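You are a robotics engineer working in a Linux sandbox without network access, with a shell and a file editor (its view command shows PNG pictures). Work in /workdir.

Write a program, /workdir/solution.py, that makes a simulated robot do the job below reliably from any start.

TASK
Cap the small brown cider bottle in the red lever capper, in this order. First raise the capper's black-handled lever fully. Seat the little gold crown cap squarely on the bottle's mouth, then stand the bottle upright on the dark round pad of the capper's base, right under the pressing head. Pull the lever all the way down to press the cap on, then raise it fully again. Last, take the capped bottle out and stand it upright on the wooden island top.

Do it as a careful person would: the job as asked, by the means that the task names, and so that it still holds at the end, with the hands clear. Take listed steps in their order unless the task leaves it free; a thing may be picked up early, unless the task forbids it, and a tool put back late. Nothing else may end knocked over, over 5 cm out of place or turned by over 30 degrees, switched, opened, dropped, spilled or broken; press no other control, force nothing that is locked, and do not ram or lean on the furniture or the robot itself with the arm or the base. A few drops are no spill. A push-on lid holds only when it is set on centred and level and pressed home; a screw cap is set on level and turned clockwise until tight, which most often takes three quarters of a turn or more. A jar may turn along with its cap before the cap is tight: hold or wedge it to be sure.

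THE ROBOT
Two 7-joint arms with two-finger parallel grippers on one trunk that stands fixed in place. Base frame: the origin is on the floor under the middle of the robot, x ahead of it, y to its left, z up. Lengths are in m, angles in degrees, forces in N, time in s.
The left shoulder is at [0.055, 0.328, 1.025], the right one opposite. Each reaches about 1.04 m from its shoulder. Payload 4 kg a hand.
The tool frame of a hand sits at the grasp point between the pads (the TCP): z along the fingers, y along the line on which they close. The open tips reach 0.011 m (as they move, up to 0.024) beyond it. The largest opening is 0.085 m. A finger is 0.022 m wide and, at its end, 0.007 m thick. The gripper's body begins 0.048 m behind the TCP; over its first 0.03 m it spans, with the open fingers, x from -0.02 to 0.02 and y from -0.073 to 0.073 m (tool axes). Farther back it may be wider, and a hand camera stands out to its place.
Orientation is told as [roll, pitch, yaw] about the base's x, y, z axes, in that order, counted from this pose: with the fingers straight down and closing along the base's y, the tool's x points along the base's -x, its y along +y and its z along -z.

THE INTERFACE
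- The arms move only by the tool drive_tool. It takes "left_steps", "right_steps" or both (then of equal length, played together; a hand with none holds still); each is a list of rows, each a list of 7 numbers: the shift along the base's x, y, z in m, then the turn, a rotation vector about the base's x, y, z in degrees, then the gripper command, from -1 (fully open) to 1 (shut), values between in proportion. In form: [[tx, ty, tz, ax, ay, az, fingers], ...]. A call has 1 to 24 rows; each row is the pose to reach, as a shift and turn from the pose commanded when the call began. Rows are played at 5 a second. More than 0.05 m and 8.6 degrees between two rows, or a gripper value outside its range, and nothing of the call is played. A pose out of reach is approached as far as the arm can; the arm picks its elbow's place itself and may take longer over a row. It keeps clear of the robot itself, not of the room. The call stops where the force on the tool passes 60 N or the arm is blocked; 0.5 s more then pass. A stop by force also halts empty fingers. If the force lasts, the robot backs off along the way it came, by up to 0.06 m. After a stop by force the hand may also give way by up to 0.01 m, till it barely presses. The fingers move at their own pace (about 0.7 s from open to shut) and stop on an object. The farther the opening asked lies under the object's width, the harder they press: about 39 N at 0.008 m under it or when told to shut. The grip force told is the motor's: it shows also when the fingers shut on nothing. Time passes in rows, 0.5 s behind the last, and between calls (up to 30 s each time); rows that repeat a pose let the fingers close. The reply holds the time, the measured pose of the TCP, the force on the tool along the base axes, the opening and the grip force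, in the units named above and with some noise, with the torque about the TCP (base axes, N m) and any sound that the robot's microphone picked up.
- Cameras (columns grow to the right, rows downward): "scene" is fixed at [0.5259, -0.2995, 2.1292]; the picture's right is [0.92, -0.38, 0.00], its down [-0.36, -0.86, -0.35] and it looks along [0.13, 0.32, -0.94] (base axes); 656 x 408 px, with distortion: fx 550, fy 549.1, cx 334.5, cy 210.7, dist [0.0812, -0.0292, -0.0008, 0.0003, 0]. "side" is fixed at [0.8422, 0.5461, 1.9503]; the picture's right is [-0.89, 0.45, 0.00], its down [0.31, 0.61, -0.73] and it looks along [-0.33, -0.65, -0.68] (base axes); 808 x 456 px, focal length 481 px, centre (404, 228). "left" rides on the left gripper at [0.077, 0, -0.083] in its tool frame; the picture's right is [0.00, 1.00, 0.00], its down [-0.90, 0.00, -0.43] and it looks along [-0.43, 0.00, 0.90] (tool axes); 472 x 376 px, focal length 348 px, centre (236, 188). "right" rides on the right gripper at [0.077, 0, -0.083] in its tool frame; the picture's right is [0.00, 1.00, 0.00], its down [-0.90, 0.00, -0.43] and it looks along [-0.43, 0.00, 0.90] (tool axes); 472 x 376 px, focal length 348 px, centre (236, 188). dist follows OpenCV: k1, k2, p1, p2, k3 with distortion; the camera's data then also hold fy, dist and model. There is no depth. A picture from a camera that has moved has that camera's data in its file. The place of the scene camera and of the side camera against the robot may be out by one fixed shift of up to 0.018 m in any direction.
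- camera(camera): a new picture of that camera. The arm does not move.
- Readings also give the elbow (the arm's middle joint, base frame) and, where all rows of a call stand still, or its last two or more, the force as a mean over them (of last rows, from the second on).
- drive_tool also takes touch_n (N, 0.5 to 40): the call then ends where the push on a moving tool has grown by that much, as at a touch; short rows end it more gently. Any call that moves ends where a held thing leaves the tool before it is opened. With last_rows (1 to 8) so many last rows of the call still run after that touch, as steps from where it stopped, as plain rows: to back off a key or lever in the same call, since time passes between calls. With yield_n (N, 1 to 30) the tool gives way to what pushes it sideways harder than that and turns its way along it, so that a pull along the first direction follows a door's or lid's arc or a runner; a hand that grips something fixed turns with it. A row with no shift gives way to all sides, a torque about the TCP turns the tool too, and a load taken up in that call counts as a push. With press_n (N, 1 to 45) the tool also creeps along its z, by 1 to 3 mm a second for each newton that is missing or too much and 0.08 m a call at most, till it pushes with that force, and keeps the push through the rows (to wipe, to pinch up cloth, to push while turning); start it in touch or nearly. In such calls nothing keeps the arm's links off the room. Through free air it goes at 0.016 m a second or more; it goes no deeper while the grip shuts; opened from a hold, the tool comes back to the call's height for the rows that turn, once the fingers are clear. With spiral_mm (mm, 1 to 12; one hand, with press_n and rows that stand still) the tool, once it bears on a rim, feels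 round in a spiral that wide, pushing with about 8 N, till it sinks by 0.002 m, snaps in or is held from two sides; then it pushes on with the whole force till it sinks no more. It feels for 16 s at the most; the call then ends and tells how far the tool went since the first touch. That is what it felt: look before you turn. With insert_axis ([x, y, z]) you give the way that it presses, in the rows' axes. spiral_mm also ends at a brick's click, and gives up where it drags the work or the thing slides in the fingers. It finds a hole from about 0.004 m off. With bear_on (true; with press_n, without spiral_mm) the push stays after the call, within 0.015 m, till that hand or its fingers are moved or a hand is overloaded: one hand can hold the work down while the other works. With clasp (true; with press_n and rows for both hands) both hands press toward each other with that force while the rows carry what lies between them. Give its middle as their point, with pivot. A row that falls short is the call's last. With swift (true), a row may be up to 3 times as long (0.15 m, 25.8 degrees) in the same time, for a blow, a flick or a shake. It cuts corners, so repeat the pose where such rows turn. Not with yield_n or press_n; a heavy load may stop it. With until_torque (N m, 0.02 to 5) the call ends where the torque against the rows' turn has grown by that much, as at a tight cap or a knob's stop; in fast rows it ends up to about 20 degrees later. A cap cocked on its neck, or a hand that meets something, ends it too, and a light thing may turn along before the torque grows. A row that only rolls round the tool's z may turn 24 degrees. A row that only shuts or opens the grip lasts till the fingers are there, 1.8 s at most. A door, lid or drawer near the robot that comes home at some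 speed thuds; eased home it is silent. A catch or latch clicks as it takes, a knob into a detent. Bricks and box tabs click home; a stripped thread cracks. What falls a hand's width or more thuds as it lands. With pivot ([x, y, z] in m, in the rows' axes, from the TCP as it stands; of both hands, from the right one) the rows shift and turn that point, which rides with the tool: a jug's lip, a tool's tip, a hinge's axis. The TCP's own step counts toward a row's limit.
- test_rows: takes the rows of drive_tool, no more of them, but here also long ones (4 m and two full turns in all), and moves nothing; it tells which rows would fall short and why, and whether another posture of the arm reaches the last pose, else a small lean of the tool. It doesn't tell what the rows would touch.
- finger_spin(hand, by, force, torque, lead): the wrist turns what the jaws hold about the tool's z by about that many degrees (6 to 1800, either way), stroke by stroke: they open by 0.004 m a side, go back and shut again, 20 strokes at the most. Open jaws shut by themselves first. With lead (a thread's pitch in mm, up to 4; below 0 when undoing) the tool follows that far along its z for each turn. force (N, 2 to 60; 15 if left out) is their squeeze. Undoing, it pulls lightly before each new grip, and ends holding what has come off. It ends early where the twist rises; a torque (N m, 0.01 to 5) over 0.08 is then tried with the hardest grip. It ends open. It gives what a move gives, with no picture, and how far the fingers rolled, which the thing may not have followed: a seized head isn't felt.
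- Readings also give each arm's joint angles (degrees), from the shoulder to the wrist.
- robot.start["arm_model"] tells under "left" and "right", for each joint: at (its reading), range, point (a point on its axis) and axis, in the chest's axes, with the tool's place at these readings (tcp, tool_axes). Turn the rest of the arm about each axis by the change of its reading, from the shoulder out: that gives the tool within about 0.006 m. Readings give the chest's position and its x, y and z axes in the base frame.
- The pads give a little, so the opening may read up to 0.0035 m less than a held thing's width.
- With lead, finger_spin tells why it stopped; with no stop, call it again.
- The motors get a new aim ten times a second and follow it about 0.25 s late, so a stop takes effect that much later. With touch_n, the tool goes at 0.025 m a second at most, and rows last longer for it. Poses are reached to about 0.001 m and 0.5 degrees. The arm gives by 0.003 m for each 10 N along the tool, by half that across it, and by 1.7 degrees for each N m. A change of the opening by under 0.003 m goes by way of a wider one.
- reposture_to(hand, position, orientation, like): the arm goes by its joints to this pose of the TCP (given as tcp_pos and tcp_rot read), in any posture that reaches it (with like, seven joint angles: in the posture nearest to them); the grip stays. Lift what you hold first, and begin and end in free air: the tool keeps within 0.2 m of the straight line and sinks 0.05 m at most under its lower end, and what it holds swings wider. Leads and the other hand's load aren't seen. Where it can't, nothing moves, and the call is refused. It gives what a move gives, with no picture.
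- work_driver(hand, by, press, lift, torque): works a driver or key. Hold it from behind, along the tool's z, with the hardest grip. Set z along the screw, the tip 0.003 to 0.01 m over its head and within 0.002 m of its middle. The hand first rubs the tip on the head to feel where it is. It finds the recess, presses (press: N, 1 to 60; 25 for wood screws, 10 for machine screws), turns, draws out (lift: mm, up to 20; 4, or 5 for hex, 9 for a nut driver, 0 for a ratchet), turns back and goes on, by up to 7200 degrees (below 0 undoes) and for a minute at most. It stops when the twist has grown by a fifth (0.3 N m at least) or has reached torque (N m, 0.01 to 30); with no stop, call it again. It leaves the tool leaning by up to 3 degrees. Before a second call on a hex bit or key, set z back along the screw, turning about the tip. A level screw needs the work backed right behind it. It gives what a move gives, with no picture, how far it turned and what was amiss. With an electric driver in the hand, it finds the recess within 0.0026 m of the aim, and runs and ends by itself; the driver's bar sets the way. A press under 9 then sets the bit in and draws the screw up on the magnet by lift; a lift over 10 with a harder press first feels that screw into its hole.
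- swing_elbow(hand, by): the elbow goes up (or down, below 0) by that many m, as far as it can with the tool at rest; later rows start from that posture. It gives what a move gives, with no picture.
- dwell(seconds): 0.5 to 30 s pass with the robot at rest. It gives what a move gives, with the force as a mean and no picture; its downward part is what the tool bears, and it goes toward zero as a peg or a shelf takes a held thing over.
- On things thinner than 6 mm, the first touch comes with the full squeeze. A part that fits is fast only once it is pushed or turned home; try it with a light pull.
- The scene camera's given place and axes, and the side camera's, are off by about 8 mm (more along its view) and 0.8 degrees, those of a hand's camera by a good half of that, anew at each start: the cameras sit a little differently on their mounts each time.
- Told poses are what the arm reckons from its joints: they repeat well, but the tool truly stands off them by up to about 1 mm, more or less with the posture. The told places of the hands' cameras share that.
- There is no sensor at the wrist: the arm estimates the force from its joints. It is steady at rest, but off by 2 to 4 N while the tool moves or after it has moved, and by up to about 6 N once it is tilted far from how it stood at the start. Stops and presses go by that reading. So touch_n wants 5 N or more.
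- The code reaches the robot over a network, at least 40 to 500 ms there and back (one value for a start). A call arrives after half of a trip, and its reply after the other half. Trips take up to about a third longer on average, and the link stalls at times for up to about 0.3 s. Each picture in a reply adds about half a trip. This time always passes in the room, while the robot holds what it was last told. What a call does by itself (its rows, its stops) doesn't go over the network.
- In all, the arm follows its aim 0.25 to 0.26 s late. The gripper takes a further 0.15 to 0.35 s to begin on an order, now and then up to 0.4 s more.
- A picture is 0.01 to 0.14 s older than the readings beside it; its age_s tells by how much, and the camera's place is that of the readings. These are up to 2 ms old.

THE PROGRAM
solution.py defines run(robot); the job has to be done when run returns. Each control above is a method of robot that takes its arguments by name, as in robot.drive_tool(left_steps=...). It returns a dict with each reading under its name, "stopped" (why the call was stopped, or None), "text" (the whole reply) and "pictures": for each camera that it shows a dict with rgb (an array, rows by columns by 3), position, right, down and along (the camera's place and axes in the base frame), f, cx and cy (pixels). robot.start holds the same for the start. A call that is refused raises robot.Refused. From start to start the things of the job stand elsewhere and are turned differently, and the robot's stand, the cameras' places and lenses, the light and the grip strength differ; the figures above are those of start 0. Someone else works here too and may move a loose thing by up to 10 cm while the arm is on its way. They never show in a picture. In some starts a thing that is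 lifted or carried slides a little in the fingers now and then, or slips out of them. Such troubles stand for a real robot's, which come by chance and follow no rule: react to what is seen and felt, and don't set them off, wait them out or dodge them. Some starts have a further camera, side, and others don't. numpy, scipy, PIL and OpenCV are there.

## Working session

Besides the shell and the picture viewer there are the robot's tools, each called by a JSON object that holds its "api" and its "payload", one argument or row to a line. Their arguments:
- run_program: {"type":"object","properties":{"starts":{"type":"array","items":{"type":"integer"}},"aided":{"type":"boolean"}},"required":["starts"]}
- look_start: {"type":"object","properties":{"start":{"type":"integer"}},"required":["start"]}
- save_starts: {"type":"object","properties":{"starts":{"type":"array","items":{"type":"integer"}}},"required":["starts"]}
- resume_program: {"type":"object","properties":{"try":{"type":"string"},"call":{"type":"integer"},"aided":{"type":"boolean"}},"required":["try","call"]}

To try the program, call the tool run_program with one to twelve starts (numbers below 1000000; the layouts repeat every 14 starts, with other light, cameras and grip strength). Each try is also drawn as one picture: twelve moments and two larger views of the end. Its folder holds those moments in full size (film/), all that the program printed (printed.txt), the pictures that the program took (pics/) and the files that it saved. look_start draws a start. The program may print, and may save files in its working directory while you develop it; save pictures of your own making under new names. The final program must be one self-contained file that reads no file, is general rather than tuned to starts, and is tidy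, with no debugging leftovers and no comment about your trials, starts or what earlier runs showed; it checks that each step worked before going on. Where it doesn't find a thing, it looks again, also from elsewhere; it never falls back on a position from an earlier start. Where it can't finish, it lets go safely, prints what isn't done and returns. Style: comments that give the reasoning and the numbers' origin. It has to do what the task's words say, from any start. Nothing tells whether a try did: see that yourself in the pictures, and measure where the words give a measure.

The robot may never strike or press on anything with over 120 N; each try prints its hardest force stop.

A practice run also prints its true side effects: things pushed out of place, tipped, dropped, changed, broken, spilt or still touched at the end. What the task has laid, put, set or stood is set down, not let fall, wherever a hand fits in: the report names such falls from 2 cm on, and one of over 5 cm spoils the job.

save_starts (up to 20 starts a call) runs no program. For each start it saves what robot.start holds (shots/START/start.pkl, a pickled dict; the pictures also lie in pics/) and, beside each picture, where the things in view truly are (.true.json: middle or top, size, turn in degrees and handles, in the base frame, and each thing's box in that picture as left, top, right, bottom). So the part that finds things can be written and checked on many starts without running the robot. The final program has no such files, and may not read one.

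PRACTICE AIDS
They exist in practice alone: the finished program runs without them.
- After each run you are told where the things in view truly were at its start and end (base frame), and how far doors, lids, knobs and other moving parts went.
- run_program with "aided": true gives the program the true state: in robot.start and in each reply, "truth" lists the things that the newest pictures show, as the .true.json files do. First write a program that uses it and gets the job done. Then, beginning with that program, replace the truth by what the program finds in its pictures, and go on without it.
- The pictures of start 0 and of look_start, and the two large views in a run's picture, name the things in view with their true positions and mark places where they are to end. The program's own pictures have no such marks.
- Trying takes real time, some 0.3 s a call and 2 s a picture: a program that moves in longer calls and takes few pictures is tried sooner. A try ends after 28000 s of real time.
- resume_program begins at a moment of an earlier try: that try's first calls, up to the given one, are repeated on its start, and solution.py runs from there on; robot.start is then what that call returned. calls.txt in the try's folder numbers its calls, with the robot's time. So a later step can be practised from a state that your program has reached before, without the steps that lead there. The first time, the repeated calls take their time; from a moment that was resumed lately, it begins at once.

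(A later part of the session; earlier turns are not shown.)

```bash
cd /workdir && sed -n 1,330p sol/e_job.py
```

```text
# ---------------------------------------------------------------- the job

def lookout(x, y, z, azimuth, dip):
    """A pose of the tool, by its place and the way that the fingers point."""
    return np.array([x, y, z]), tool_axes(azimuth, dip)


# Places to look from and to wait at.  All lie before the island and higher than
# a bottle on it, so the straight ways between them are free.  The slanted views
# take in the whole work; the steep ones are near enough to show the small cap.
LEFT_WIDE, LEFT_REST = lookout(0.42, 0.17, 1.30, -18, 42), lookout(0.47, 0.45, 1.38, -40, 29)
LEFT_SLANTED = [LEFT_REST, LEFT_WIDE, lookout(0.44, 0.08, 1.32, 10, 35), lookout(0.44, 0.05, 1.32, -35, 35)]
LEFT_STEEP = [lookout(0.50, 0.02, 1.21, -20, 55), lookout(0.50, 0.30, 1.21, 0, 55),
              lookout(0.47, -0.16, 1.21, -35, 52), lookout(0.50, 0.12, 1.24, -15, 40)]
RIGHT_LOW, RIGHT_HIGH = lookout(0.46, -0.27, 1.31, 18, 25), lookout(0.52, -0.27, 1.42, 14, -20)
RIGHT_LEVEL, RIGHT_REST = lookout(0.49, -0.25, 1.35, 28, 2), lookout(0.52, -0.42, 1.36, -10, -15)
# Postures with the elbow up and the wrist untwisted; all later poses can be reached from them.
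LEFT_POSTURE, RIGHT_POSTURE = [20, -20, 0, 94, 0, 54, 0], [12, -24, 5, 104, -7, 43, 10]

CAGE = 0.029                  # 3 mm of play on each side of the handle, so that the arm and the hinge don't fight
CAP_OPENING = 0.040           # 4 mm of play on each side of the cap
CAP_SQUEEZE = 0.022           # 8 mm under the cap's width gives the full grip
RAISED = LEVER_HIGHEST - 1.5  # the lever's angle is seen to about 0.5 degrees
MOST_SETBACKS, MOST_STEPS = 10, 45  # the job itself has six steps; a setback costs up to four more


def expect(found, otherwise):
    if found is None:
        raise Setback(otherwise)
    return found


class Job:
    def __init__(self, robot):
        self.left, self.right = Arm(robot, "left"), Arm(robot, "right")
        self.capper = self.edge = self.bottle = None
        self.home = None         # where the bottle first stood
        self.cap = None          # where the loose cap was last seen
        self.cap_home = None     # where it lay on the table, and the azimuth from which it was taken there
        self.cap_dip = None      # the fingers' dip at which the held cap is level
        self.surveyed = False    # whether the places of the capper and the bottle can be trusted
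        self.lever_seen = False  # whether capper[4] is the lever's angle now
        self.bottle_at = None    # "pad" or "table", once a close look has shown it
        self.capped = self.pressed = False
        self.setbacks = self.pad_tries = 0

    # ---- what to do next

    def next_step(self):
        """The first step whose result is not seen to hold.  So a lost cap leads back to seating it."""
        if not self.surveyed:
            return self.survey
        if not self.lever_is_raised():
            return self.raise_lever
        if not self.capped:
            return self.seat_cap if plate_gap(self.capper, self.bottle) > 0 else self.bottle_to_table
        if not self.pressed:
            return self.press if self.bottle_at == "pad" else self.bottle_to_pad
        return None if self.bottle_at == "table" else self.bottle_to_table

    def work(self):
        """A step that fails leaves its hand clear.  Then everything is looked for anew."""
        for _ in range(MOST_STEPS):
            step = self.next_step()
            if step is None:
                return
            try:
                step()
            except Setback as setback:
                self.setbacks += 1
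                if self.setbacks > MOST_SETBACKS or self.holds_bottle():
                    raise
                print(f"Looking again: {setback}.")
                self.surveyed, self.bottle_at = False, None
                self.rest()
                self.left.follow([LEFT_WIDE])
                self.right.follow([RIGHT_LOW])
        raise Trouble("the steps keep coming undone")

    def left_undone(self):
        steps = (("raising the lever", self.lever_is_raised()), ("seating the cap", self.capped),
                 ("pressing the cap on", self.pressed),
                 ("standing the capped bottle on the island", self.pressed and self.bottle_at == "table"))
        return [name for name, done in steps if not done]

    def variation(self):
        """After a setback the hands come some degrees from the side, so that the cameras get other views."""
        return (0, 8, -8)[self.setbacks % 3]

    def clear_height(self):
        """At this height of the TCP, a hand passes 5 cm over the bottle."""
        return self.capper[2] + BOTTLE_HEIGHT + 0.08

    def park_left(self):
        """From there its camera overlooks the work, the better with open fingers."""
        if self.left.load is None:
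            self.left.opening = FULL_OPENING
        self.left.follow([LEFT_REST])

    def rest(self):
        self.right.follow([RIGHT_REST])
        self.park_left()

    def let_go(self):
        """Set down whatever is still held, and take the hands away."""
        if self.holds_bottle():
            self.leave_bottle()
        if self.left.load is not None:
            self.lay_cap_back()
        self.rest()

    # ---- looking round

    def seek(self, name, finder, arm, lookouts):
        """Look from one place after another till the finder sees the thing."""
        for pose in lookouts:
            arm.move(pose)
            found = finder(arm)
            if found is not None:
                return found
        raise Trouble(f"{name} can't be found")

    def survey(self):
        """An arm's elbow drifts with every move, so each survey also puts the arms in a known posture."""
        left, right = self.left, self.right
        right.reposture(RIGHT_LOW, RIGHT_POSTURE)
        left.reposture(LEFT_WIDE, LEFT_POSTURE)
        if not left.calibrated:
            self.seek("the left hand's fingers", Arm.calibrate, left, LEFT_SLANTED[1:])
        if not right.calibrated:
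            self.seek("the right hand's fingers", Arm.calibrate, right, [RIGHT_LOW, RIGHT_LEVEL, RIGHT_HIGH])
            right.move(RIGHT_LOW)
        # The two arms' reckonings differ by up to 5 mm, so the hand that works at the capper measures it.
        capper = self.locate_capper(right)
        self.capper = self.seek("the capper", self.locate_capper, left, LEFT_SLANTED) if capper is None else capper
        if self.edge is None:
            self.edge = self.seek("the island's edge", lambda arm: find_front_edge(arm.look(), self.capper[2]),
                                  left, LEFT_SLANTED[1:])
        self.bottle = self.seek("a standing bottle", lambda arm: find_bottle(arm.look(), self.capper),
                                left, LEFT_SLANTED)
        self.home = self.bottle if self.home is None else self.home
        self.park_left()
        self.surveyed = True

    def locate_capper(self, arm):
        view = arm.look()
        if self.bottle is None:
            return find_capper(view)
        view.hide_bottle(self.bottle if self.right.load is None else self.right.load_pose())
        found = check_capper(view, self.capper)
        found = find_capper(view, self.capper[2]) if found is None else found
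        return None if found is None else np.r_[found[:4], self.capper[4]]

    def watch_capper(self):
        """From its rest the left camera is good to 7 mm, enough to tell whether someone has moved the capper."""
        found = self.locate_capper(self.left)
        if found is not None and level_distance(found, self.capper) > 0.012:
            raise Setback("the capper has been moved")

    # ---- the lever

    def lever_is_raised(self):
        return self.lever_seen and self.capper[4] >= RAISED

    def note_lever(self, lever):
        self.capper[4], self.lever_seen = lever[4], True

    def raise_lever(self):
        if not self.lever_seen:
            self.note_lever(self.seek("the lever", lambda arm: find_lever(arm.look(), self.capper),
                                      self.right, [RIGHT_LOW, RIGHT_LEVEL, RIGHT_HIGH]))
        if self.lever_is_raised():
            return
        self.right.move(RIGHT_HIGH)
        if self.room_at_lever(self.bottle) < 0 < plate_gap(self.capper, self.bottle):
            self.make_room("the lever", lambda spot: self.room_at_lever(spot) > 0.01)
        else:
            self.work_lever(press=False)

    def room_at_lever(self, bottle):
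        """After the first 25 degrees of the swing, the hand is higher than the bottle."""
        way = [lever_grip(self.capper, self.capper[4] + rise, back) for rise, back in ((0, 0.11), (0, 0), (25, 0))]
        return room([RIGHT_HIGH] + way, FULL_OPENING, bottle_balls(bottle))

    def press(self):
        self.work_lever(press=True)
        if not self.pressed:
            raise Setback("the pressing head did not meet the cap")

    def work_lever(self, press):
        """Take the handle, press the cap on if asked, raise the lever, let go and see how high it stands.

        The hand first stops about 9 cm short, where its camera sees the whole handle.
        """
        arm, short = self.right, 0.09 + self.variation() / 400
        self.lever_seen = False
        try:
            arm.move(lever_grip(self.capper, self.capper[4], short))
            self.watch_capper()
            lever = expect(find_lever(arm.look(), self.capper), "the lever is not where it was")
            if abs(lever[4] - self.capper[4]) > 3:
                self.note_lever(lever)
                raise Setback("the lever has turned")
            self.turn_lever(lever, press)
            self.note_lever(expect(find_lever(arm.look(), lever), "the raised lever can't be seen"))
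        finally:
            if arm.aim[2] < self.clear_height() + 0.1:
                arm.follow([RIGHT_HIGH])

    def turn_lever(self, lever, press):
        """The fingers cage the handle and follow its arc.  At the handle, a degree is 4.4 mm."""
        arm = self.right
        try:
            arm.move(lever_grip(lever, lever[4]), step=0.02)
            seen = expect(find_lever(arm.look(), lever), "the lever is not between the fingers")
            if abs(seen[4] - lever[4]) > 2:
                raise Setback("the lever is not in the middle between the fingers")
            arm.grip(CAGE)
            if press:
                # The head meets the cap when the lever is about level.  Aiming on to the lower
                # stop leaves the arm 3 cm short and pushing with about 27 N, which the lever
                # makes 80 N on the cap.  The last rows hold that for a second.
                self.swing_lever(seen, 3, 4.5)
                self.swing_lever(seen, LEVER_LOWEST - 0.5, 1, rest=4)
                # The cap holds the hand at about -2 degrees; 6 mm lower, a bare mouth holds it at -6.
                self.pressed = -4.5 < lever_angle_at(seen, arm.place) < 0.5
            # The play in the fingers costs 0.4 degrees.  Only a little more is aimed
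            # for, because the capper stands loose and slides from 4 N on.
            if not (self.swing_lever(seen, LEVER_HIGHEST - 2, 4.5)
                    and self.swing_lever(seen, LEVER_HIGHEST + 0.7, 1, rest=2)):
                raise Setback("the lever did not come up")
        finally:
            arm.grip(FULL_OPENING)
            arm.shift(-0.09 * arm.aim_axes[:, 2])

    def swing_lever(self, lever, goal, pace, rest=0):
        """`pace` is in degrees a row; `rest` rows stay at the goal."""
        start = lever_angle_at(lever, self.right.aim)
        angles = np.linspace(start, goal, 1 + int(np.ceil(abs(goal - start) / pace)))[1:]
        return self.right.follow([lever_grip(lever, angle) for angle in [*angles] + [goal] * rest])

    # ---- the cap

    def seat_cap(self):
        self.pressed, self.bottle_at = False, None
        self.right.move(RIGHT_REST)
        self.forget_lost_cap()
        if self.left.load is None:
            self.take_cap()
        if self.left.load is not None:
            try:
                self.put_cap()
            except BadGrip:
                self.lay_cap_back()
                raise
        self.park_left()

    def seek_cap(self):
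        """If no look shows a whole cap, a second round also takes one that is partly hidden."""
        bars = iter([0.7] * len(LEFT_STEEP) + [0.55] * len(LEFT_STEEP))

        def within_reach(places):
            return (edge_gap(self.edge, places) > 0) & (level_distance(places, self.left.shoulder) < 0.9)

        def finder(arm):
            view = arm.look()
            view.hide_bottle(self.bottle)
            return find_cap(view, self.capper, within_reach, next(bars))

        return self.seek("the cap", finder, self.left, 2 * LEFT_STEEP)

    def easy_azimuth(self, place):
        """The left hand points a little less far to the side than its arm."""
        return 0.7 * azimuth_of(place[:3] - self.left.shoulder) + self.variation()

    def reaches_mouth(self, bottle, dip):
        mouth = bottle[:3] + BOTTLE_HEIGHT * UP
        return self.left.reaches(cap_way(mouth, self.easy_azimuth(bottle), dip, self.clear_height()))

    def plan_cap_grip(self, cap, bottle):
        """The azimuth and dip that leave room and are nearest to the arm's easiest, or None.

        A slanted hand keeps the cap in its camera's sight, and the wrist low enough to reach the mouth.
        """
        obstacles = [capper_balls(self.capper)]
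        if cap[2] < self.capper[2] + PAD_HEIGHT / 2:
            obstacles.append(plate_balls(self.capper))
        if cap[2] < self.capper[2] + BOTTLE_HEIGHT / 2:
            obstacles.append(bottle_balls(bottle))
        options = [(aside, dip) for aside in range(-75, 76, 15) for dip in (55, 45, 65)]
        for aside, dip in sorted(options, key=lambda option: abs(option[0]) + 2 * abs(option[1] - 55)):
            azimuth = self.easy_azimuth(cap) + aside
            way = cap_way(cap, azimuth, dip, self.clear_height())
            if (self.left.reaches(way) and self.reaches_mouth(bottle, dip)
                    and room(way, CAP_OPENING, np.vstack(obstacles)) > 0):
                return azimuth, dip
        return None

    def take_cap(self):
        arm = self.left
        cap = self.seek_cap() if self.cap is None else self.cap
        plan = self.plan_cap_grip(cap, self.bottle)
        self.cap = None
        if plan is None:
            self.make_room("the cap", lambda spot: self.plan_cap_grip(cap, spot) is not None)
            return
        on_bottle = cap[2] > self.capper[2] + BOTTLE_HEIGHT / 2
        way = cap_way(cap, *plan, self.clear_height())
        arm.opening = CAP_OPENING
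        arm.move(way[0])
        try:
            for stop in (1, 2):
                arm.move(way[stop])
                cap = expect(check_cap(arm.look(), cap), "the cap is not where it was")
                way = cap_way(cap, *plan, self.clear_height())
            grip, axes = way[-1]
            arm.move((grip + 0.01 * UP, axes))
            if on_bottle:
                arm.move((grip + 0.002 * UP, axes), step=0.005)
            else:
                # The table is felt for; the tips then need 1 mm for their swing forward as they close.
                arm.touch_down(grip[2], 0.005)
                arm.shift(0.001 * UP)
            seen = expect(check_cap(arm.look(), cap, span=0.004), "the cap is not between the fingers")
            if level_distance(seen, cap) > 0.003:  # of the 4 mm of play
                raise Setback("the cap is not in the middle between the fingers")
            arm.grip(CAP_SQUEEZE)
            arm.hold(upright(seen[:3]))
            self.cap_dip = plan[1]
            if not on_bottle:
```

```bash
cd /workdir && sed -n 330,640p sol/e_job.py; cat sol/z_dev.py
```

```text
            if not on_bottle:
                self.cap_home = seen, plan[0]
            arm.move((arm.aim + 0.02 * UP, axes), step=0.01)
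            self.watch_cap()
        except BadGrip:
            self.set_cap_down(grip[2], CAP_OPENING)
            raise
        finally:
            self.forget_lost_cap()
            arm.follow(way[2::-1])

    def set_cap_down(self, height, opening):
        """Sink till the cap is borne, with the TCP at about that height, and let go.  Returns where it lies."""
        arm = self.left
        arm.touch_down(height, 0.007)  # it can have slid by most of its 6 mm
        cap = upright(arm.load_pose()[:3])
        arm.grip(opening)
        arm.load = None
        return cap

    def forget_lost_cap(self):
        """The cap is 29 to 32 mm wide, and the pads give a little."""
        if self.left.load is not None and not 0.026 < self.left.width < 0.034:
            self.left.load = None
        if self.left.load is None and self.left.opening < CAP_OPENING:
            self.left.grip(CAP_OPENING)

    def watch_cap(self):
        """Measure the cap in the fingers, where it may have slid.  Returns the view of all else."""
        self.forget_lost_cap()
        expect(self.left.load, "the cap is not in the fingers")
        view, before = self.left.look(), self.left.load_pose()
        cap = check_held_cap(view, before)
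        if cap is None:
            raise BadGrip("the cap can't be made out in the fingers")
        # Its lean is seen only to 5 degrees, so smaller changes don't count.
        self.left.hold(cap if lean_of(cap - before) > 6 else np.r_[cap[:3], before[3:]])
        view.hide_round(cap, [CAP_RIM, CAP_TOP])
        return view

    def put_cap(self):
        """Bring the cap level over the mouth, sink till the mouth bears it, let go and see how it sits."""
        arm, dip = self.left, self.cap_dip
        if not self.reaches_mouth(self.bottle, dip):
            self.make_room("the bottle's mouth", lambda spot: self.reaches_mouth(spot, dip))
            return
        azimuth = self.easy_azimuth(self.bottle)

        def over_mouth(rise, back=0.0):
            foot = self.bottle[:3] + (BOTTLE_HEIGHT + rise) * UP - back * heading(azimuth)
            return arm.pose_for_load(foot, tool_axes(azimuth, dip))

        try:
            # The cap is held 35 mm short of the mouth, so that one picture shows both.
            for rise, step in ((0.055, 0.04), (0.015, 0.02)):
                arm.move(over_mouth(rise, 0.035), step=step)
                view = self.watch_cap()
                self.bottle = expect(check_mouth(view, self.bottle), "the bottle's mouth is not where it was")
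            arm.move(over_mouth(0.009), step=0.02)
            self.watch_cap()
            arm.move(over_mouth(0.007))
            cap = self.set_cap_down(over_mouth(0)[0][2], CAP_OPENING + 0.01)
            arm.move((arm.aim + 0.02 * UP, arm.aim_axes), step=0.01)
            view = arm.look()
            cap = expect(check_cap(view, cap, play=0), "the cap did not stay on the mouth")
            self.judge_cap(view, cap, self.bottle)
        finally:
            self.forget_lost_cap()
            arm.follow([(at_height(arm.aim, self.clear_height()), arm.aim_axes)])

    def judge_cap(self, view, cap, bottle):
        """Note whether a cap that was looked for on the bottle sits squarely.

        Its lean is seen to 4 degrees, and its place to 1.5 mm, but only across the line of sight.
        """
        mouth = bottle[:3] + BOTTLE_HEIGHT * UP
        self.capped = (cap is not None and lean_of(cap) < 7
                       and np.linalg.norm(np.cross(cap[:3] - mouth, unit(mouth - view.place))) < 0.004)
        self.cap = None if self.capped else cap

    def lay_cap_back(self):
        arm, way = self.left, cap_way(*self.cap_home, self.cap_dip, self.clear_height())
        if room(way, CAP_OPENING, bottle_balls(self.bottle)) < 0:
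            raise Setback("the bottle stands too near to where the cap lay")
        arm.move(way[0])
        try:
            arm.move(*way[1:-1])
            self.set_cap_down(way[-1][0][2], CAP_OPENING)
        finally:
            arm.follow(way[2::-1])

    # ---- the bottle

    def bottle_to_pad(self):
        self.carry_bottle(None)

    def bottle_to_table(self):
        """If it already stands off the plate and 2 cm behind the edge, it only needs a look."""
        clear = min(plate_gap(self.capper, self.bottle), edge_gap(self.edge, self.bottle) - 0.02) > BOTTLE_RADIUS
        self.carry_bottle(self.bottle[:3] if clear else self.free_spot())

    def make_room(self, name, suits):
        print(f"The bottle has to move, so that the hand can get at {name}.")
        self.carry_bottle(self.free_spot(suits))

    def free_spot(self, suits=lambda spot: True):
        """A bare spot near where the bottle first stood, with at least 3 cm from its foot to the edge and the plate."""
        inward, sideways = heading(self.edge[3]), heading(self.edge[3] + 90)
        on_edge = at_height(self.home, self.capper[2]) - edge_gap(self.edge, self.home) * inward
        spots = [on_edge + depth * inward + aside * sideways
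                 for depth in (0.08, 0.06) for aside in sorted(np.arange(-0.25, 0.26, 0.025), key=abs)]

        def finder(arm):
            view = arm.look()
            return next((spot for spot in spots if plate_gap(self.capper, spot) > 0.06 and is_bare(view, spot)
                         and suits(spot) and self.bottle_azimuth(spot) is not None), None)

        self.park_left()
        return self.seek("a free spot for the bottle", finder, self.left, LEFT_SLANTED[:2])

    def at_pad(self, foot):
        return level_distance(foot, self.capper) < 0.02

    def bottle_azimuth(self, foot):
        """From where the right hand takes a bottle at that place, or None."""
        if self.at_pad(foot):
            return self.capper[3] - 10  # turned a little away from the column
        straight_out = azimuth_of(foot[:3] - self.right.shoulder) + self.variation()
        for aside in (0, 10, -10, 20, -20, 30, -30, 40):
            way = bottle_way(foot, straight_out + aside)
            if self.right.reaches(way) and room(way, FULL_OPENING, capper_balls(self.capper)) > 0.005:
                return straight_out + aside
        return None

    def is_centred(self):
        """Within 3 mm all its foot is on the pad.  Each set-down jogs the loose cap, so it earns 1 mm more."""
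        return level_distance(self.bottle, self.capper) < 0.003 + 0.001 * self.pad_tries

    def carry_bottle(self, spot):
        """Bring the bottle to a spot on the table, or with None to the pad, and see how it stands there."""
        arm, to_pad = self.right, spot is None
        azimuth = self.bottle_azimuth(self.bottle)
        if azimuth is None:
            raise Trouble("the bottle is out of reach")
        self.bottle_at = None
        self.park_left()
        arm.move(bottle_way(self.bottle, azimuth)[0])
        self.inspect_bottle()
        if to_pad and not self.capped:
            return
        if to_pad or level_distance(spot, self.bottle) > 0.01:
            try:
                for stop in (1, 2):
                    arm.move(bottle_way(self.bottle, azimuth)[stop], step=0.03)
                    self.look_at_bottle()
                if not (to_pad and self.is_centred()):
                    self.take_bottle(azimuth)
                    self.put_bottle(self.capper[:3] + PAD_HEIGHT * UP if to_pad else spot)
            finally:
                self.leave_bottle()
            self.inspect_bottle()
        if not to_pad:
            self.bottle_at = "table"
        elif self.is_centred():
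            self.bottle_at = "pad"

    def inspect_bottle(self):
        """A look at the bottle and its cap.  The place is good to 7 mm, so it counts only after a clear move."""
        view = self.right.look()
        bottle = expect(check_bottle(view, self.bottle), "the bottle does not stand where it should")
        self.judge_cap(view, check_cap(view, bottle + np.r_[BOTTLE_HEIGHT * UP, 0, 0]), bottle)
        if level_distance(bottle, self.bottle) > 0.01:
            self.bottle = bottle

    def look_at_bottle(self):
        """On the pad, the same picture also shows the pad's rim round the bottle's foot."""
        view = self.right.look()
        self.bottle = expect(check_bottle(view, self.bottle), "the bottle is not where it was")
        capper = check_pad_rim(view, self.capper) if self.at_pad(self.bottle) else None
        if capper is not None:
            self.capper = capper

    def take_bottle(self, azimuth):
        arm = self.right
        arm.move(bottle_way(self.bottle, azimuth)[-1], step=0.02)
        self.bottle = expect(check_bottle(arm.look(), self.bottle), "the bottle is not between the fingers")
        grip = bottle_way(self.bottle, azimuth)[-1]
        if np.linalg.norm(grip[0] - arm.place) > 0.002:
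            arm.move(grip, step=0.005)
        arm.grip(0.0)
        arm.hold(self.bottle)
        arm.load[0, 1] = 0.0  # the fingers have pushed it to their middle
        self.feel_bottle()

    def holds_bottle(self):
        """Anything from its neck, 24 mm wide, to its body of 61 mm."""
        return self.right.load is not None and 0.018 < self.right.width < 0.066

    def feel_bottle(self):
        if not self.holds_bottle():
            raise Setback("the bottle is not in the fingers")

    def carrying_pose(self, foot, azimuth):
        """The foot is 25 mm higher than the pad: room for a slide, yet less than 5 cm over the table."""
        return self.right.pose_for_load(at_height(foot, self.capper[2] + PAD_HEIGHT + 0.025), tool_axes(azimuth, 8))

    def put_bottle(self, goal):
        """It goes slowly and upright, for the cap lies loose on it.

        The pad is entered and left through a point 5 cm before it, which keeps the
        hand off the column.  The bottle is looked at in the fingers every 10 cm.
        """
        arm, start = self.right, self.bottle[:3]
        azimuth, goal_azimuth = azimuth_of(arm.aim_axes[:, 2]), self.bottle_azimuth(goal)
        front = -0.05 * heading(self.capper[3] - 20) * (level_distance(goal, start) > 0.03)
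        first, last = start + front * self.at_pad(start), goal + front * self.at_pad(goal)
        self.pad_tries += self.at_pad(goal)
        self.bring_bottle(start, azimuth, step=0.005)
        self.straighten_bottle(start, azimuth)
        legs = 1 + int(level_distance(first, last) / 0.1)
        for share in np.linspace(0, 1, legs + 1):
            self.bring_bottle(first + share * (last - first), azimuth + share * (goal_azimuth - azimuth))
        if self.at_pad(goal):
            self.watch_capper()
        self.bring_bottle(goal, goal_azimuth)
        self.straighten_bottle(goal, goal_azimuth)
        self.stand_bottle(goal[2])
        arm.move(bottle_way(self.bottle, goal_azimuth)[2], step=0.02)
        self.look_at_bottle()

    def bring_bottle(self, foot, azimuth, step=0.015):
        """One leg of the way.  If the bottle has slid down by 5 mm or more, the hand then rises by as much."""
        arm = self.right
        pose = self.carrying_pose(foot, azimuth)
        if np.linalg.norm(pose[0] - arm.aim) < 0.0005:
            return
        arm.move(pose, step=step, swing=4)
        self.feel_bottle()
        slide = find_slide(arm.look(), arm.load_pose(), heading(azimuth))
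        if slide is not None:
            if abs(slide[2]) < 0.005:
                return
            arm.hold(arm.load_pose() + slide)
            arm.move(self.carrying_pose(foot, azimuth), step=0.005)
        self.straighten_bottle(foot, azimuth)
        if arm.width < 0.054:  # 7 mm under the body's width: twice what the pads give
            raise Setback("the bottle has slid down to its shoulder")

    def straighten_bottle(self, foot, azimuth):
        """A bottle let go 6 degrees aslant rocks its cap off.  The left camera sees a tilt to 2 degrees or better."""
        arm = self.right
        for _ in range(3):
            self.feel_bottle()
            tilt = find_tilt(self.left.look(), arm.load_pose(), heading(azimuth))
            if tilt is None or lean_of(tilt) < 2.5:
                return
            arm.hold(arm.load_pose() + tilt)
            arm.move(self.carrying_pose(foot, azimuth), step=0.005, swing=1.5)

    def stand_bottle(self, ground):
        """The ground is felt for, since the bottle may have slid not at all, or 25 mm more than was last seen."""
        arm = self.right
        slid = abs(arm.place[2] - arm.load_pose()[2] - BOTTLE_GRIP)
        arm.touch_down(ground + BOTTLE_GRIP + slid / 2, 0.025 + slid / 2)
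        self.bottle = upright(at_height(arm.load_pose(), ground))
        arm.grip(FULL_OPENING)
        arm.load = None

    def stand_bottle_nearby(self):
        """Set it down at the first place on the way back where all its foot is borne and nothing lies."""
        arm, view = self.right, self.left.look()
        feet = grounded(self.capper, np.linspace(arm.load_pose()[:3], self.bottle[:3], 50))
        firm = (foot for foot in feet if plate_gap(self.capper, foot) < -BOTTLE_RADIUS - 0.005
                or edge_gap(self.edge, foot) > 0.05 and is_bare(view, foot))
        foot = next(firm, feet[-1])
        if level_distance(foot, feet[0]) > 0.001:
            azimuth = self.bottle_azimuth(foot)
            azimuth = azimuth_of(arm.aim_axes[:, 2]) if azimuth is None else azimuth
            arm.follow([self.carrying_pose(foot, azimuth)], step=0.015, swing=4)
        self.stand_bottle(foot[2])

    def leave_bottle(self):
        """Set the bottle down if it is still held, and go back along `bottle_way` to its first stop."""
        arm = self.right
        if self.holds_bottle():
            self.stand_bottle_nearby()
        arm.load = None
        if arm.opening < FULL_OPENING:
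            arm.grip(FULL_OPENING)
        back = -heading(azimuth_of(arm.aim_axes[:, 2]))
        distance = min(0.07, 0.07 - (arm.aim - self.bottle[:3]) @ back)
        if distance > 0.005:
            arm.shift(distance * back, step=0.02)
        rise = self.bottle[2] + 0.34 - arm.aim[2]
        arm.shift(rise * (UP + 0.375 * back))


def run(robot):
    job = Job(robot)
    try:
        job.work()
    except (Setback, Trouble, robot.Refused) as reason:
        print(f"Stopped: {reason}.  Not done: {', '.join(job.left_undone())}.")
    try:
        job.let_go()
    except (Setback, robot.Refused) as reason:
        print(f"The hands stay where they are: {reason}.")


# ================= development wrapper (not part of the final program)
import pickle, sys, time, traceback
_LOG = open('log.txt', 'w'); _D = []; _T = {}; _J = []
def _log(*a): print(*a, file=_LOG, flush=True)
def _where():
    f = sys._getframe(2); names = []
    while f:
        if isinstance(f.f_locals.get('self'), Job) and f.f_code.co_name not in ('work', 'seek'): names.append(f.f_code.co_name)
        f = f.f_back
    return '<'.join(names[:2])
def _true(n):
    try:
        if n == 'capper':
            l = _T['bottle capper lever']; y = _T.get('bottle capper', {'yaw': 180})['yaw'] % 360 - 180
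            return np.r_[np.array(l['pivot']) + 0.085 * heading(y + 90.) - 0.3 * UP, y, 2 - l['now']]
        t = _T['crown cap' if n == 'cap' else 'small cider bottle']; c = np.array(t['centre'])
        if n == 'cap': return np.r_[c - 0.003 * UP, np.radians(t['tilt']), 0]
        ax = (np.array(_T['small cider bottle mouth']['top']) - c) / 0.12 if t['tilt'] else UP
        return np.r_[c - 0.12 * ax, np.radians(t['tilt']), 0]
    except KeyError: return None
class _Robot:
    def __init__(self, robot):
        self.r, self.start, self.Refused, self.last = robot, robot.start, robot.Refused, robot.start; self.n = 0
        self.note(robot.start)
    def note(self, reply):
        before = {n: _true(n) for n in ('capper', 'bottle', 'cap')}
        for t in reply.get('truth', []): _T[t['name']] = t
    def __getattr__(self, name):
        def call(**k):
            reply = getattr(self.r, name)(**k); self.note(reply); self.n += 1
            if name == 'camera':
                h = k['camera']; a = getattr(_J[0], h); pic = dict(reply['pictures'][h]); rgb = pic.pop('rgb')
                _D.append(dict(tag=_where(), cam=h, pic=dict(pic, rgb=rgb), truth=dict(_T), place=a.place, axes=a.axes, eye=a.eye, eye_axes=a.eye_axes, width=a.width, fits=[], call=self.n))
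                _log(f'#{self.n} PIC {len(_D)-1} {h} {_D[-1]["tag"]}', *([f'TRUE b{(_true("bottle")[:3]*1e3).round()} {np.degrees(_true("bottle")[3]):.0f} c{(_true("cap")[:3]*1e3).round()} {np.degrees(_true("cap")[3]):.0f}'] if _true('cap') is not None and _true('bottle') is not None else []))
            else:
                h = k.get('hand') or ('left' if 'left_steps' in k else 'right'); self.last = reply
                if reply['stopped'] or any('out of reach' in x for x in reply): _log('   STOP', reply['stopped'], [x for x in reply if 'reach' in x])
                snd = [f'{x}={reply[x]}' for x in reply if 'sound' in x or 'heard' in x]
                _log(f"#{self.n} t{reply['t']:.0f} {h[0]} {_where():32s}", np.round(reply[h + '_tcp_pos'], 4), 'F', reply[h + '_wrist_force'], 'w', reply[h + '_width'], 'J', np.round(reply[h + '_joint angles']).astype(int).tolist(), *snd)
            return reply
        return call
_confined = confined
def confined(outline, pose, ways):
    f = _confined(outline, pose, ways); f.__name__ = outline.__name__; f.full = lambda a: pose + a @ ways; return f
def best_fit(view, outline, guesses, spreads, reach=5, least=0.6, slack=0.0):
    fits = [fit(view, outline, g, spreads, reach, slack) for g in guesses]
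    r0, s = max(fits, key=lambda p: p[1], default=(None, 0)); n = outline.__name__[:-8]
    r = outline.full(r0) if hasattr(outline, 'full') and r0 is not None else r0
    t = _true({'plate': 'capper', 'lever': 'capper', 'pad_rim': 'capper', 'mouth': 'bottle'}.get(n, n)) if n in ('plate', 'lever', 'pad_rim', 'mouth', 'bottle', 'cap') else None
    e = ''
    if r is not None:
        e = (r[:3] * 1e3).round(1).tolist(), (r[3:] * (1 if n in ('plate', 'lever', 'pad_rim', 'front_edge') else 57.3)).round(1).tolist()
        if t is not None: e = *e, 'ERR', ((r[:3] - t[:3]) * 1e3).round(1).tolist(), *([round(r[4] - t[4], 1)] if n == 'lever' else [])
        if n == 'bottle' and hasattr(outline, 'full'): e = *e[:2], 'ERR', ([round(float(r0[0] * 57.3), 1), 0, 0] if len(r0) == 4 else [0 if t is None else round(float(r[2] - t[2]) * 1e3, 1), 0, 0]), *(['slide', round(float(r0[0]) * 1e3, 1)] if len(r0) == 3 else [])
    _log(f'      fit {n} {s:.2f}{"" if s >= least else " REJECTED"}', *e); _D[-1]['fits'].append((n, s, r, t, least))
    return r0 if s >= least else None
_init = Job.__init__
def _init2(self, robot): _init(self, robot); _J.append(self)
Job.__init__ = _init2
_run = run
def run(robot):
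    try: _run(_Robot(robot))
    except Exception: traceback.print_exc(file=sys.stdout)
    finally: pickle.dump(_D, open('data.pkl', 'wb'))
```

```bash
cd /workdir/dev && cat q12.py && python q12.py 024 && python q12.py 023 && ls ../runs | tail -20 && grep -n "finger" ../runs/024_start323/log.txt
```

```text
"""True mount error of the right camera, from all pictures with true poses."""
from q0 import *
from scipy.optimize import least_squares
def obs(d):
    out=[]
    for n,s,r,t,l in d['fits']:
        if s<l or r is None: continue
        if n=='plate': t=tru(d,'capper')
        elif n=='lever': t=tru(d,'capper')
        elif n=='pad_rim': t=tru(d,'capper')
        elif n in('bottle','mouth') and d['truth']['small cider bottle']['tilt']==0 and not d['tag'].startswith(('bring','straight')): t=tru(d,'bottle')
        elif n=='cap' and not d['tag'].startswith('watch'): t=tru(d,'cap')
        else: continue
        v=mk(d); px,nm,sh,shown=v.trace(OUT[n],r); off,f=v.nearest_edges(px,nm,sh,2); ok=f&shown
        out.append((d,OUT[n],t,(px+off[:,None]*nm)[ok],nm[ok],ok))
    return out
def solve(D,cam):
    O=[o for d in D if d['cam']==cam and d['tag']!='survey' for o in obs(d)]
    def res(m):
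        R=[]
        for d,o,t,p,nm,ok in O:
            v=View.__new__(View); v.focal=d['pic']['f']; v.centre=np.array([d['pic']['cx'],d['pic']['cy']])-.5
            v.place=d['place']+d['axes']@(d['eye']+m[:3]); v.axes=d['axes']@turn(m[3:])@d['eye_axes']
            q=np.vstack([v.pixels(x) for x,_ in o(t,v.place)])[ok]; R.append(np.sum((q-p)*nm,1))
        return np.concatenate(R)
    r=least_squares(res,np.zeros(6),x_scale=[.001]*3+[.005]*3,loss='soft_l1'); return r.x,np.median(np.abs(r.fun))
if __name__=='__main__':
  np.set_printoptions(precision=2,suppress=True,linewidth=200)
  for run in sorted(os.path.basename(p) for a in sys.argv[1:] for p in glob.glob(f'/workdir/runs/{a}*')):
    D=load(run); z=[r[2]-.86 for d in D for n,s,r,t,l in d['fits'] if n=='plate'][0]; out=[]
    for cam in ('right','left'):
        m,e=solve(D,cam); out+=[cam[0],(m[:3]*1e3).round(1),np.degrees(m[3:]).round(2),round(e,2)]
    print(run[9:],f'z {z*1e3:4.1f}',*out)
310 z  0.5 r [-0.2 -0.5  0. ] [-0.07 -0.    0.07] 0.44 l [  0.3  -2.7 -21.7] [-1.67  2.    2.46] 3.87
322 z -1.5 r [-0.   0.1  0.3] [-0.1   0.18 -0.13] 0.59 l [-3.3  0.1 -9.5] [-1.12  1.45  2.47] 3.09
323 z  6.9 r [-1.7 -6.3  0.1] [-0.26 -0.31 -0.3 ] 0.98 l [-0.3 -0.9  0.6] [-0.12 -0.02 -0.36] 0.54
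300 z  0.7 r [ 0.6 -1.1 -0. ] [ 0.02 -0.08 -0.11] 0.39 l [ 0.4 -0.2 -0.6] [-0.03 -0.05 -0.08] 0.28
301 z  1.8 r [-1.2  0.9  0.2] [ 0.12 -0.01  0.02] 0.82 l [ -4.1  -2.1 -10.1] [-0.98  1.22  1.07] 3.44
302 z  0.5 r [-1.2  0.1  0.1] [0.07 0.12 0.01] 0.67 l [ -2.   -1.  -12.6] [-1.51  1.57  2.45] 2.9
303 z  1.3 r [ 0.2  0.1 -0.1] [ 0.02  0.04 -0.09] 0.51 l [-0.9 -0.4  1.8] [-0.36  0.12  0.18] 0.88
304 z -0.4 r [ 0.4 -0.1  0.1] [ 0.07 -0.07  0.06] 0.41 l [-1.  -0.1  0.9] [-0.21  0.26  0.16] 0.56
305 z  0.5 r [-0.7 -0.2  0.2] [-0.02  0.15 -0.08] 0.44 l [ -0.1  -2.5 -18. ] [-1.32  1.45  1.9 ] 3.38
306 z  1.3 r [-0.3  0.   0.2] [-0.04 -0.02 -0.16] 0.44 l [ 1.7 -0.4 -1.5] [ 0.01 -0.04  0.15] 0.47
307 z  0.1 r [ 0.1 -0.2  0.1] [-0.13 -0.06 -0.08] 0.54 l [ 0.4 -0.5 -1. ] [-0.1   0.05  0.19] 0.89
308 z -3.4 r [2.3 1.8 0.5] [-0.16  0.03 -0.09] 0.72 l [-5.5 -4.4  1.7] [-0.85  0.62 -0.19] 2.32
309 z  1.5 r [-0.  -0.5  0.1] [-0.08 -0.08 -0.09] 0.48 l [  7.8   1.2 -26.2] [-1.02  1.01  2.77] 3.05
310 z  0.4 r [-0.3  0.  -0.8] [ 0.01 -0.03  0.11] 0.25 l [ -6.2  -3.9 -14. ] [-2.13  2.57  2.49] 3.13
311 z  0.3 r [-0.3 -0.5 -0.4] [-0.11  0.12 -0.27] 0.43 l [ 1.9 -0.5 -2.4] [-0.05 -0.13  0.06] 0.32
022_start255
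022_start256
022_start257
022_start258
022_start259
023_start300
023_start301
023_start302
023_start303
023_start304
023_start305
023_start306
023_start307
023_start308
023_start309
023_start310
023_start311
024_start310
024_start322
024_start323
5:      fit finger 0.96 [5.0, -2.1, 1.6] [0.3, 0.2, 0.5]
8:      fit finger 0.97 [-5.4, -0.4, 7.6] [-0.2, -0.3, 0.4]
```

```bash
cd /workdir && grep -n "fit \|PIC" runs/024_start323/log.txt | head -120; cat runs/024_start323/printed.txt
```

```text
4:#4 PIC 0 left survey TRUE b[587. 242. 860.] 0 c[564. -13. 860.] 0
5:      fit finger 0.96 [5.0, -2.1, 1.6] [0.3, 0.2, 0.5]
7:#6 PIC 1 right survey TRUE b[587. 242. 860.] 0 c[564. -13. 860.] 0
8:      fit finger 0.97 [-5.4, -0.4, 7.6] [-0.2, -0.3, 0.4]
10:#8 PIC 2 right locate_capper<survey TRUE b[587. 242. 860.] 0 c[564. -13. 860.] 0
11:      fit plate 0.97 [765.4, -110.5, 866.9] [-0.8, 0.0] ERR [0.4, -0.5, 6.9]
13:#10 PIC 3 left <lambda><survey TRUE b[587. 242. 860.] 0 c[564. -13. 860.] 0
14:      fit front_edge 1.00 [525.2, 86.7, 866.9] [-0.0]
16:#12 PIC 4 left <lambda><survey TRUE b[587. 242. 860.] 0 c[564. -13. 860.] 0
17:      fit bottle 0.77 [584.0, 249.3, 866.9] [0.0, 0.0] ERR [-3.0, 7.3, 6.9]
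20:#15 PIC 5 right <lambda><raise_lever TRUE b[587. 242. 860.] 0 c[564. -13. 860.] 0
21:      fit lever 0.57 [765.4, -113.8, 866.9] [-0.8, -8.3] ERR [0.4, -3.8, 6.9] -0.3
24:#18 PIC 6 left locate_capper<watch_capper TRUE b[587. 242. 860.] 0 c[564. -13. 860.] 0
25:      fit plate 0.76 [761.9, -103.5, 866.9] [0.0, -8.3] ERR [-3.1, 6.5, 6.9]
26:#19 PIC 7 right work_lever<raise_lever TRUE b[587. 242. 860.] 0 c[564. -13. 860.] 0
27:      fit lever 1.00 [765.4, -114.6, 866.9] [-0.8, -8.4] ERR [0.4, -4.6, 6.9] -0.4
29:#21 PIC 8 right turn_lever<work_lever TRUE b[587. 242. 860.] 0 c[564. -13. 860.] 0
30:      fit lever 0.90 [765.4, -113.9, 866.9] [-0.8, -8.2] ERR [0.4, -3.9, 6.9] -0.2
36:#27 PIC 9 right work_lever<raise_lever TRUE b[587. 242. 860.] 0 c[564. -13. 860.] 0
37:      fit lever 0.72 [765.4, -115.2, 866.9] [-0.8, 90.3] ERR [0.4, -5.2, 6.9] 0.5
40:#30 PIC 10 left finder<seek_cap TRUE b[587. 242. 860.] 0 c[564. -13. 860.] 0
41:      fit cap 1.00 [564.5, -12.0, 866.9] [0.0, 0.0] ERR [0.5, 1.0, 6.9]
44:#33 PIC 11 left take_cap<seat_cap TRUE b[587. 242. 860.] 0 c[564. -13. 860.] 0
45:      fit cap 1.00 [564.5, -12.7, 862.6] [1.8, -0.1] ERR [0.5, 0.3, 2.6]
47:#35 PIC 12 left take_cap<seat_cap TRUE b[587. 242. 860.] 0 c[564. -13. 860.] 0
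48:      fit cap 1.00 [564.0, -12.8, 860.1] [3.2, -1.3] ERR [0.0, 0.2, 0.1]
55:#42 PIC 13 left take_cap<seat_cap TRUE b[587. 242. 860.] 0 c[564. -13. 860.] 0
56:      fit cap 0.81 [564.2, -13.4, 859.9] [6.1, -1.3] ERR [0.2, -0.4, -0.1]
59:#45 PIC 14 left watch_cap<g TRUE b[587. 242. 860.] 0 c[564. -13. 880.] 0
60:      fit cap 1.00 [563.9, -13.1, 879.2] [2.2, -2.8] ERR [-0.1, -0.1, -0.8]
63:#48 PIC 15 left watch_cap<g TRUE b[587. 242. 860.] 0 c[ 550.  252. 1163.] 0
80:#64 PIC 16 right locate_capper<survey TRUE b[587. 242. 860.] 0 c[564. -13. 860.] 0
81:      fit plate 0.95 [766.2, -110.1, 866.9] [-0.8, 90.3] ERR [1.2, -0.1, 6.9]
83:#66 PIC 17 left <lambda><survey TRUE b[587. 242. 860.] 0 c[564. -13. 860.] 0
84:      fit bottle 0.77 [584.0, 249.3, 866.9] [0.0, 0.0] ERR [-3.0, 7.3, 6.9]
88:#70 PIC 18 left finder<seek_cap TRUE b[587. 242. 860.] 0 c[564. -13. 860.] 0
89:      fit cap 1.00 [564.7, -12.1, 866.9] [0.0, 0.0] ERR [0.7, 0.9, 6.9]
92:#73 PIC 19 left take_cap<seat_cap TRUE b[587. 242. 860.] 0 c[564. -13. 860.] 0
93:      fit cap 1.00 [564.5, -12.8, 862.5] [2.0, 0.3] ERR [0.5, 0.2, 2.5]
95:#75 PIC 20 left take_cap<seat_cap TRUE b[587. 242. 860.] 0 c[564. -13. 860.] 0
96:      fit cap 0.92 [564.6, -13.1, 859.9] [4.8, -2.5] ERR [0.6, -0.1, -0.1]
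103:#82 PIC 21 left take_cap<seat_cap TRUE b[587. 242. 860.] 0 c[564. -13. 860.] 0
104:      fit cap 0.79 [564.7, -13.4, 860.5] [4.6, -3.3] ERR [0.7, -0.4, 0.5]
107:#85 PIC 22 left watch_cap<g TRUE b[587. 242. 860.] 0 c[565. -13. 880.] 0
108:      fit cap 0.98 [565.0, -13.6, 879.1] [2.3, -2.0] ERR [-0.0, -0.6, -0.9]
111:#88 PIC 23 left watch_cap<g TRUE b[587. 242. 860.] 0 c[ 550.  248. 1162.] 0
112:      fit cap 0.88 [549.5, 248.0, 1162.7] [-0.2, -0.3] ERR [-0.5, -0.0, 0.7]
113:      fit mouth 0.98 [586.7, 242.3, 860.1] [0.0, 0.0] ERR [-0.3, 0.3, 0.1]
115:#90 PIC 24 left watch_cap<g TRUE b[587. 242. 860.] 0 c[ 552.  241. 1114.] 0
116:      fit cap 0.93 [551.9, 240.7, 1114.7] [0.3, -3.0] ERR [-0.1, -0.3, 0.7]
117:      fit mouth 1.00 [586.9, 242.2, 860.4] [0.0, 0.0] ERR [-0.1, 0.2, 0.4]
119:#92 PIC 25 left watch_cap<g TRUE b[587. 242. 860.] 0 c[ 588.  242. 1108.] 0
120:      fit cap 0.88 [587.7, 242.1, 1109.6] [-0.9, -2.0] ERR [-0.3, 0.1, 1.6]
128:#100 PIC 26 left put_cap<g TRUE b[587. 242. 860.] 0 c[ 587.  241. 1100.] 0
129:      fit cap 0.85 [586.6, 241.5, 1100.7] [0.7, -0.3] ERR [-0.4, 0.5, 0.7]
134:#105 PIC 27 right inspect_bottle<carry_bottle TRUE b[587. 242. 860.] 0 c[ 587.  241. 1100.] 0
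135:      fit bottle 0.89 [592.5, 241.4, 861.7] [0.0, 0.0] ERR [5.5, -0.6, 1.7]
136:      fit cap 0.81 [591.8, 239.1, 1103.2] [-0.3, -1.0] ERR [4.8, -1.9, 3.2]
138:#107 PIC 28 right look_at_bottle<carry_bottle TRUE b[587. 242. 860.] 0 c[ 587.  241. 1100.] 0
139:      fit bottle 0.89 [592.0, 239.6, 864.2] [0.0, 0.0] ERR [5.0, -2.4, 4.2]
141:#109 PIC 29 right look_at_bottle<carry_bottle TRUE b[587. 242. 860.] 0 c[ 587.  241. 1100.] 0
142:      fit bottle 0.79 [592.1, 239.6, 865.8] [0.0, 0.0] ERR [5.1, -2.4, 5.8]
144:#111 PIC 30 right take_bottle<carry_bottle TRUE b[587. 242. 860.] 0 c[ 587.  241. 1100.] 0
145:      fit bottle 0.81 [591.1, 238.3, 865.7] [0.0, 0.0] ERR [4.1, -3.7, 5.7]
149:#115 PIC 31 right bring_bottle<g TRUE b[588. 243. 906.] 0 c[ 587.  242. 1146.] 0
150:      fit bottle 0.71 [590.9, 238.6, 912.7] [0.4, -0.1] ERR [6.7, 0, 0] slide 0.9
151:#116 PIC 32 left straighten_bottle<put_bottle TRUE b[588. 243. 906.] 0 c[ 587.  242. 1146.] 0
152:      fit bottle 0.82 [592.6, 239.5, 892.0] [-0.3, -0.4] ERR [-0.6, 0, 0]
154:#118 PIC 33 right bring_bottle<g TRUE b[619. 160. 907.] 0 c[ 618.  159. 1147.] 0
155:      fit bottle 0.76 [623.5, 154.5, 910.6] [-0.4, 0.2] ERR [3.6, 0, 0] slide -1.9
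157:#120 PIC 34 right bring_bottle<g TRUE b[653.  77. 906.] 0 c[ 652.   77. 1146.] 0
158:      fit bottle 0.85 [655.6, 72.8, 910.5] [-0.1, -0.1] ERR [4.5, 0, 0] slide -0.8
160:#122 PIC 35 right bring_bottle<g TRUE b[686.  -5. 906.] 0 c[ 684.   -4. 1146.] 0
161:      fit bottle 0.80 [686.9, -8.0, 911.3] [-0.1, -0.4] ERR [5.3, 0, 0] slide -0.2
163:#124 PIC 36 right bring_bottle<g TRUE b[719. -88. 906.] 0 c[ 717.  -87. 1146.] 0
164:      fit bottle 0.85 [719.3, -92.7, 910.6] [-0.1, -0.2] ERR [4.6, 0, 0] slide -0.6
165:#125 PIC 37 left locate_capper<watch_capper TRUE b[719. -88. 906.] 0 c[ 717.  -87. 1146.] 0
166:      fit plate 0.81 [762.0, -103.8, 866.9] [-0.2, 90.3] ERR [-3.0, 6.2, 6.9]
168:#127 PIC 38 right bring_bottle<g TRUE b[ 766. -105.  906.] 0 c[ 764. -104. 1146.] 0
169:      fit bottle 0.85 [766.5, -109.8, 910.3] [-0.1, -0.1] ERR [4.3, 0, 0] slide -0.8
170:#128 PIC 39 left straighten_bottle<put_bottle TRUE b[ 766. -105.  906.] 0 c[ 764. -104. 1146.] 0
171:      fit bottle 0.84 [774.3, -106.9, 898.4] [-1.8, 0.2] ERR [-1.8, 0, 0]
185:#142 PIC 40 right look_at_bottle<put_bottle TRUE b[ 766. -106.  880.] 0 c[ 765. -106. 1120.] 0
186:      fit bottle 0.77 [767.3, -110.7, 884.7] [0.0, 0.0] ERR [1.3, -4.7, 4.7]
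187:      fit pad_rim 0.79 [764.7, -113.1, 866.9] [-0.8, 90.3] ERR [-0.3, -3.1, 6.9]
189:#144 PIC 41 right inspect_bottle<carry_bottle TRUE b[ 766. -106.  880.] 0 c[ 765. -106. 1120.] 0
190:      fit bottle 0.77 [764.0, -108.7, 883.7] [0.0, 0.0] ERR [-2.0, -2.7, 3.7]
191:      fit cap 0.94 [764.2, -109.6, 1123.1] [-0.8, -2.4] ERR [-0.8, -3.6, 3.1]
193:#146 PIC 42 left locate_capper<watch_capper TRUE b[ 766. -106.  880.] 0 c[ 765. -106. 1120.] 0
194:      fit plate 0.84 [763.4, -103.8, 866.9] [0.2, 90.3] ERR [-1.6, 6.2, 6.9]
195:#147 PIC 43 right work_lever<press TRUE b[ 766. -106.  880.] 0 c[ 765. -106. 1120.] 0
196:      fit lever 0.76 [764.7, -115.4, 866.9] [-0.8, 90.4] ERR [-0.3, -5.4, 6.9] 0.6
198:#149 PIC 44 right turn_lever<work_lever TRUE b[ 766. -106.  880.] 0 c[ 765. -106. 1120.] 0
199:      fit lever 0.97 [764.7, -115.4, 866.9] [-0.8, 90.2] ERR [-0.3, -5.4, 6.9] 0.4
207:#157 PIC 45 right work_lever<press TRUE b[ 766. -106.  880.] 0 c[ 765. -106. 1120.] 0
208:      fit lever 0.72 [764.7, -115.1, 866.9] [-0.8, 90.5] ERR [-0.3, -5.1, 6.9] 0.5
211:#160 PIC 46 left finder<free_spot TRUE b[ 766. -106.  880.] 0 c[ 765. -106. 1120.] 0
214:#163 PIC 47 right inspect_bottle<carry_bottle TRUE b[ 766. -106.  880.] 0 c[ 765. -106. 1120.] 0
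215:      fit bottle 0.77 [763.7, -109.1, 884.6] [0.0, 0.0] ERR [-2.3, -3.1, 4.6]
216:      fit cap 0.92 [764.3, -110.2, 1123.7] [-0.5, -2.1] ERR [-0.7, -4.2, 3.7]
218:#165 PIC 48 right look_at_bottle<carry_bottle TRUE b[ 766. -106.  880.] 0 c[ 765. -106. 1120.] 0
219:      fit bottle 0.71 [765.5, -110.0, 882.8] [0.0, 0.0] ERR [-0.5, -4.0, 2.8]
220:      fit pad_rim 0.64 [764.0, -111.9, 866.9] [-0.8, 90.5] ERR [-1.0, -1.9, 6.9]
222:#167 PIC 49 right look_at_bottle<carry_bottle TRUE b[ 766. -106.  880.] 0 c[ 765. -106. 1120.] 0
223:      fit bottle 0.82 [767.2, -111.0, 884.7] [0.0, 0.0] ERR [1.2, -5.0, 4.7]
224:      fit pad_rim 0.83 [764.8, -113.3, 866.9] [-0.8, 90.5] ERR [-0.2, -3.3, 6.9]
226:#169 PIC 50 right take_bottle<carry_bottle TRUE b[ 766. -106.  880.] 0 c[ 765. -106. 1120.] 0
227:      fit bottle 0.93 [766.5, -110.4, 884.5] [0.0, 0.0] ERR [0.5, -4.4, 4.5]
230:#172 PIC 51 right bring_bottle<g TRUE b[ 766. -106.  907.] 0 c[ 765. -106. 1147.] 0
231:      fit bottle 0.76 [766.8, -109.3, 911.7] [-0.0, -0.7] ERR [4.7, 0, 0] slide 0.2
232:#173 PIC 52 left straighten_bottle<put_bottle TRUE b[ 766. -106.  907.] 0 c[ 765. -105. 1147.] 0
233:      fit bottle 0.80 [777.6, -115.7, 894.8] [-1.8, 0.3] ERR [-1.9, 0, 0]
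235:#175 PIC 53 right bring_bottle<g TRUE b[720. -89. 908.] 0 c[ 719.  -88. 1148.] 0
236:      fit bottle 0.80 [720.3, -91.8, 912.1] [-0.0, -0.6] ERR [4.1, 0, 0] slide 0.2
238:#177 PIC 54 right bring_bottle<g TRUE b[690.  -3. 907.] 0 c[ 689.   -3. 1147.] 0
239:      fit bottle 0.89 [690.8, -6.9, 910.9] [0.1, -0.1] ERR [3.9, 0, 0] slide -0.2
241:#179 PIC 55 right bring_bottle<g TRUE b[660.  83. 906.] 0 c[ 659.   82. 1146.] 0
242:      fit bottle 0.85 [662.5, 78.7, 911.2] [-0.1, -0.3] ERR [5.2, 0, 0] slide 0.1
244:#181 PIC 56 right bring_bottle<g TRUE b[631. 169. 906.] 0 c[ 631.  168. 1146.] 0
245:      fit bottle 0.76 [633.5, 164.4, 910.0] [0.3, -0.1] ERR [4.0, 0, 0] slide -0.5
FAULT badgrip_high
Looking again: the cap can't be made out in the fingers.
```

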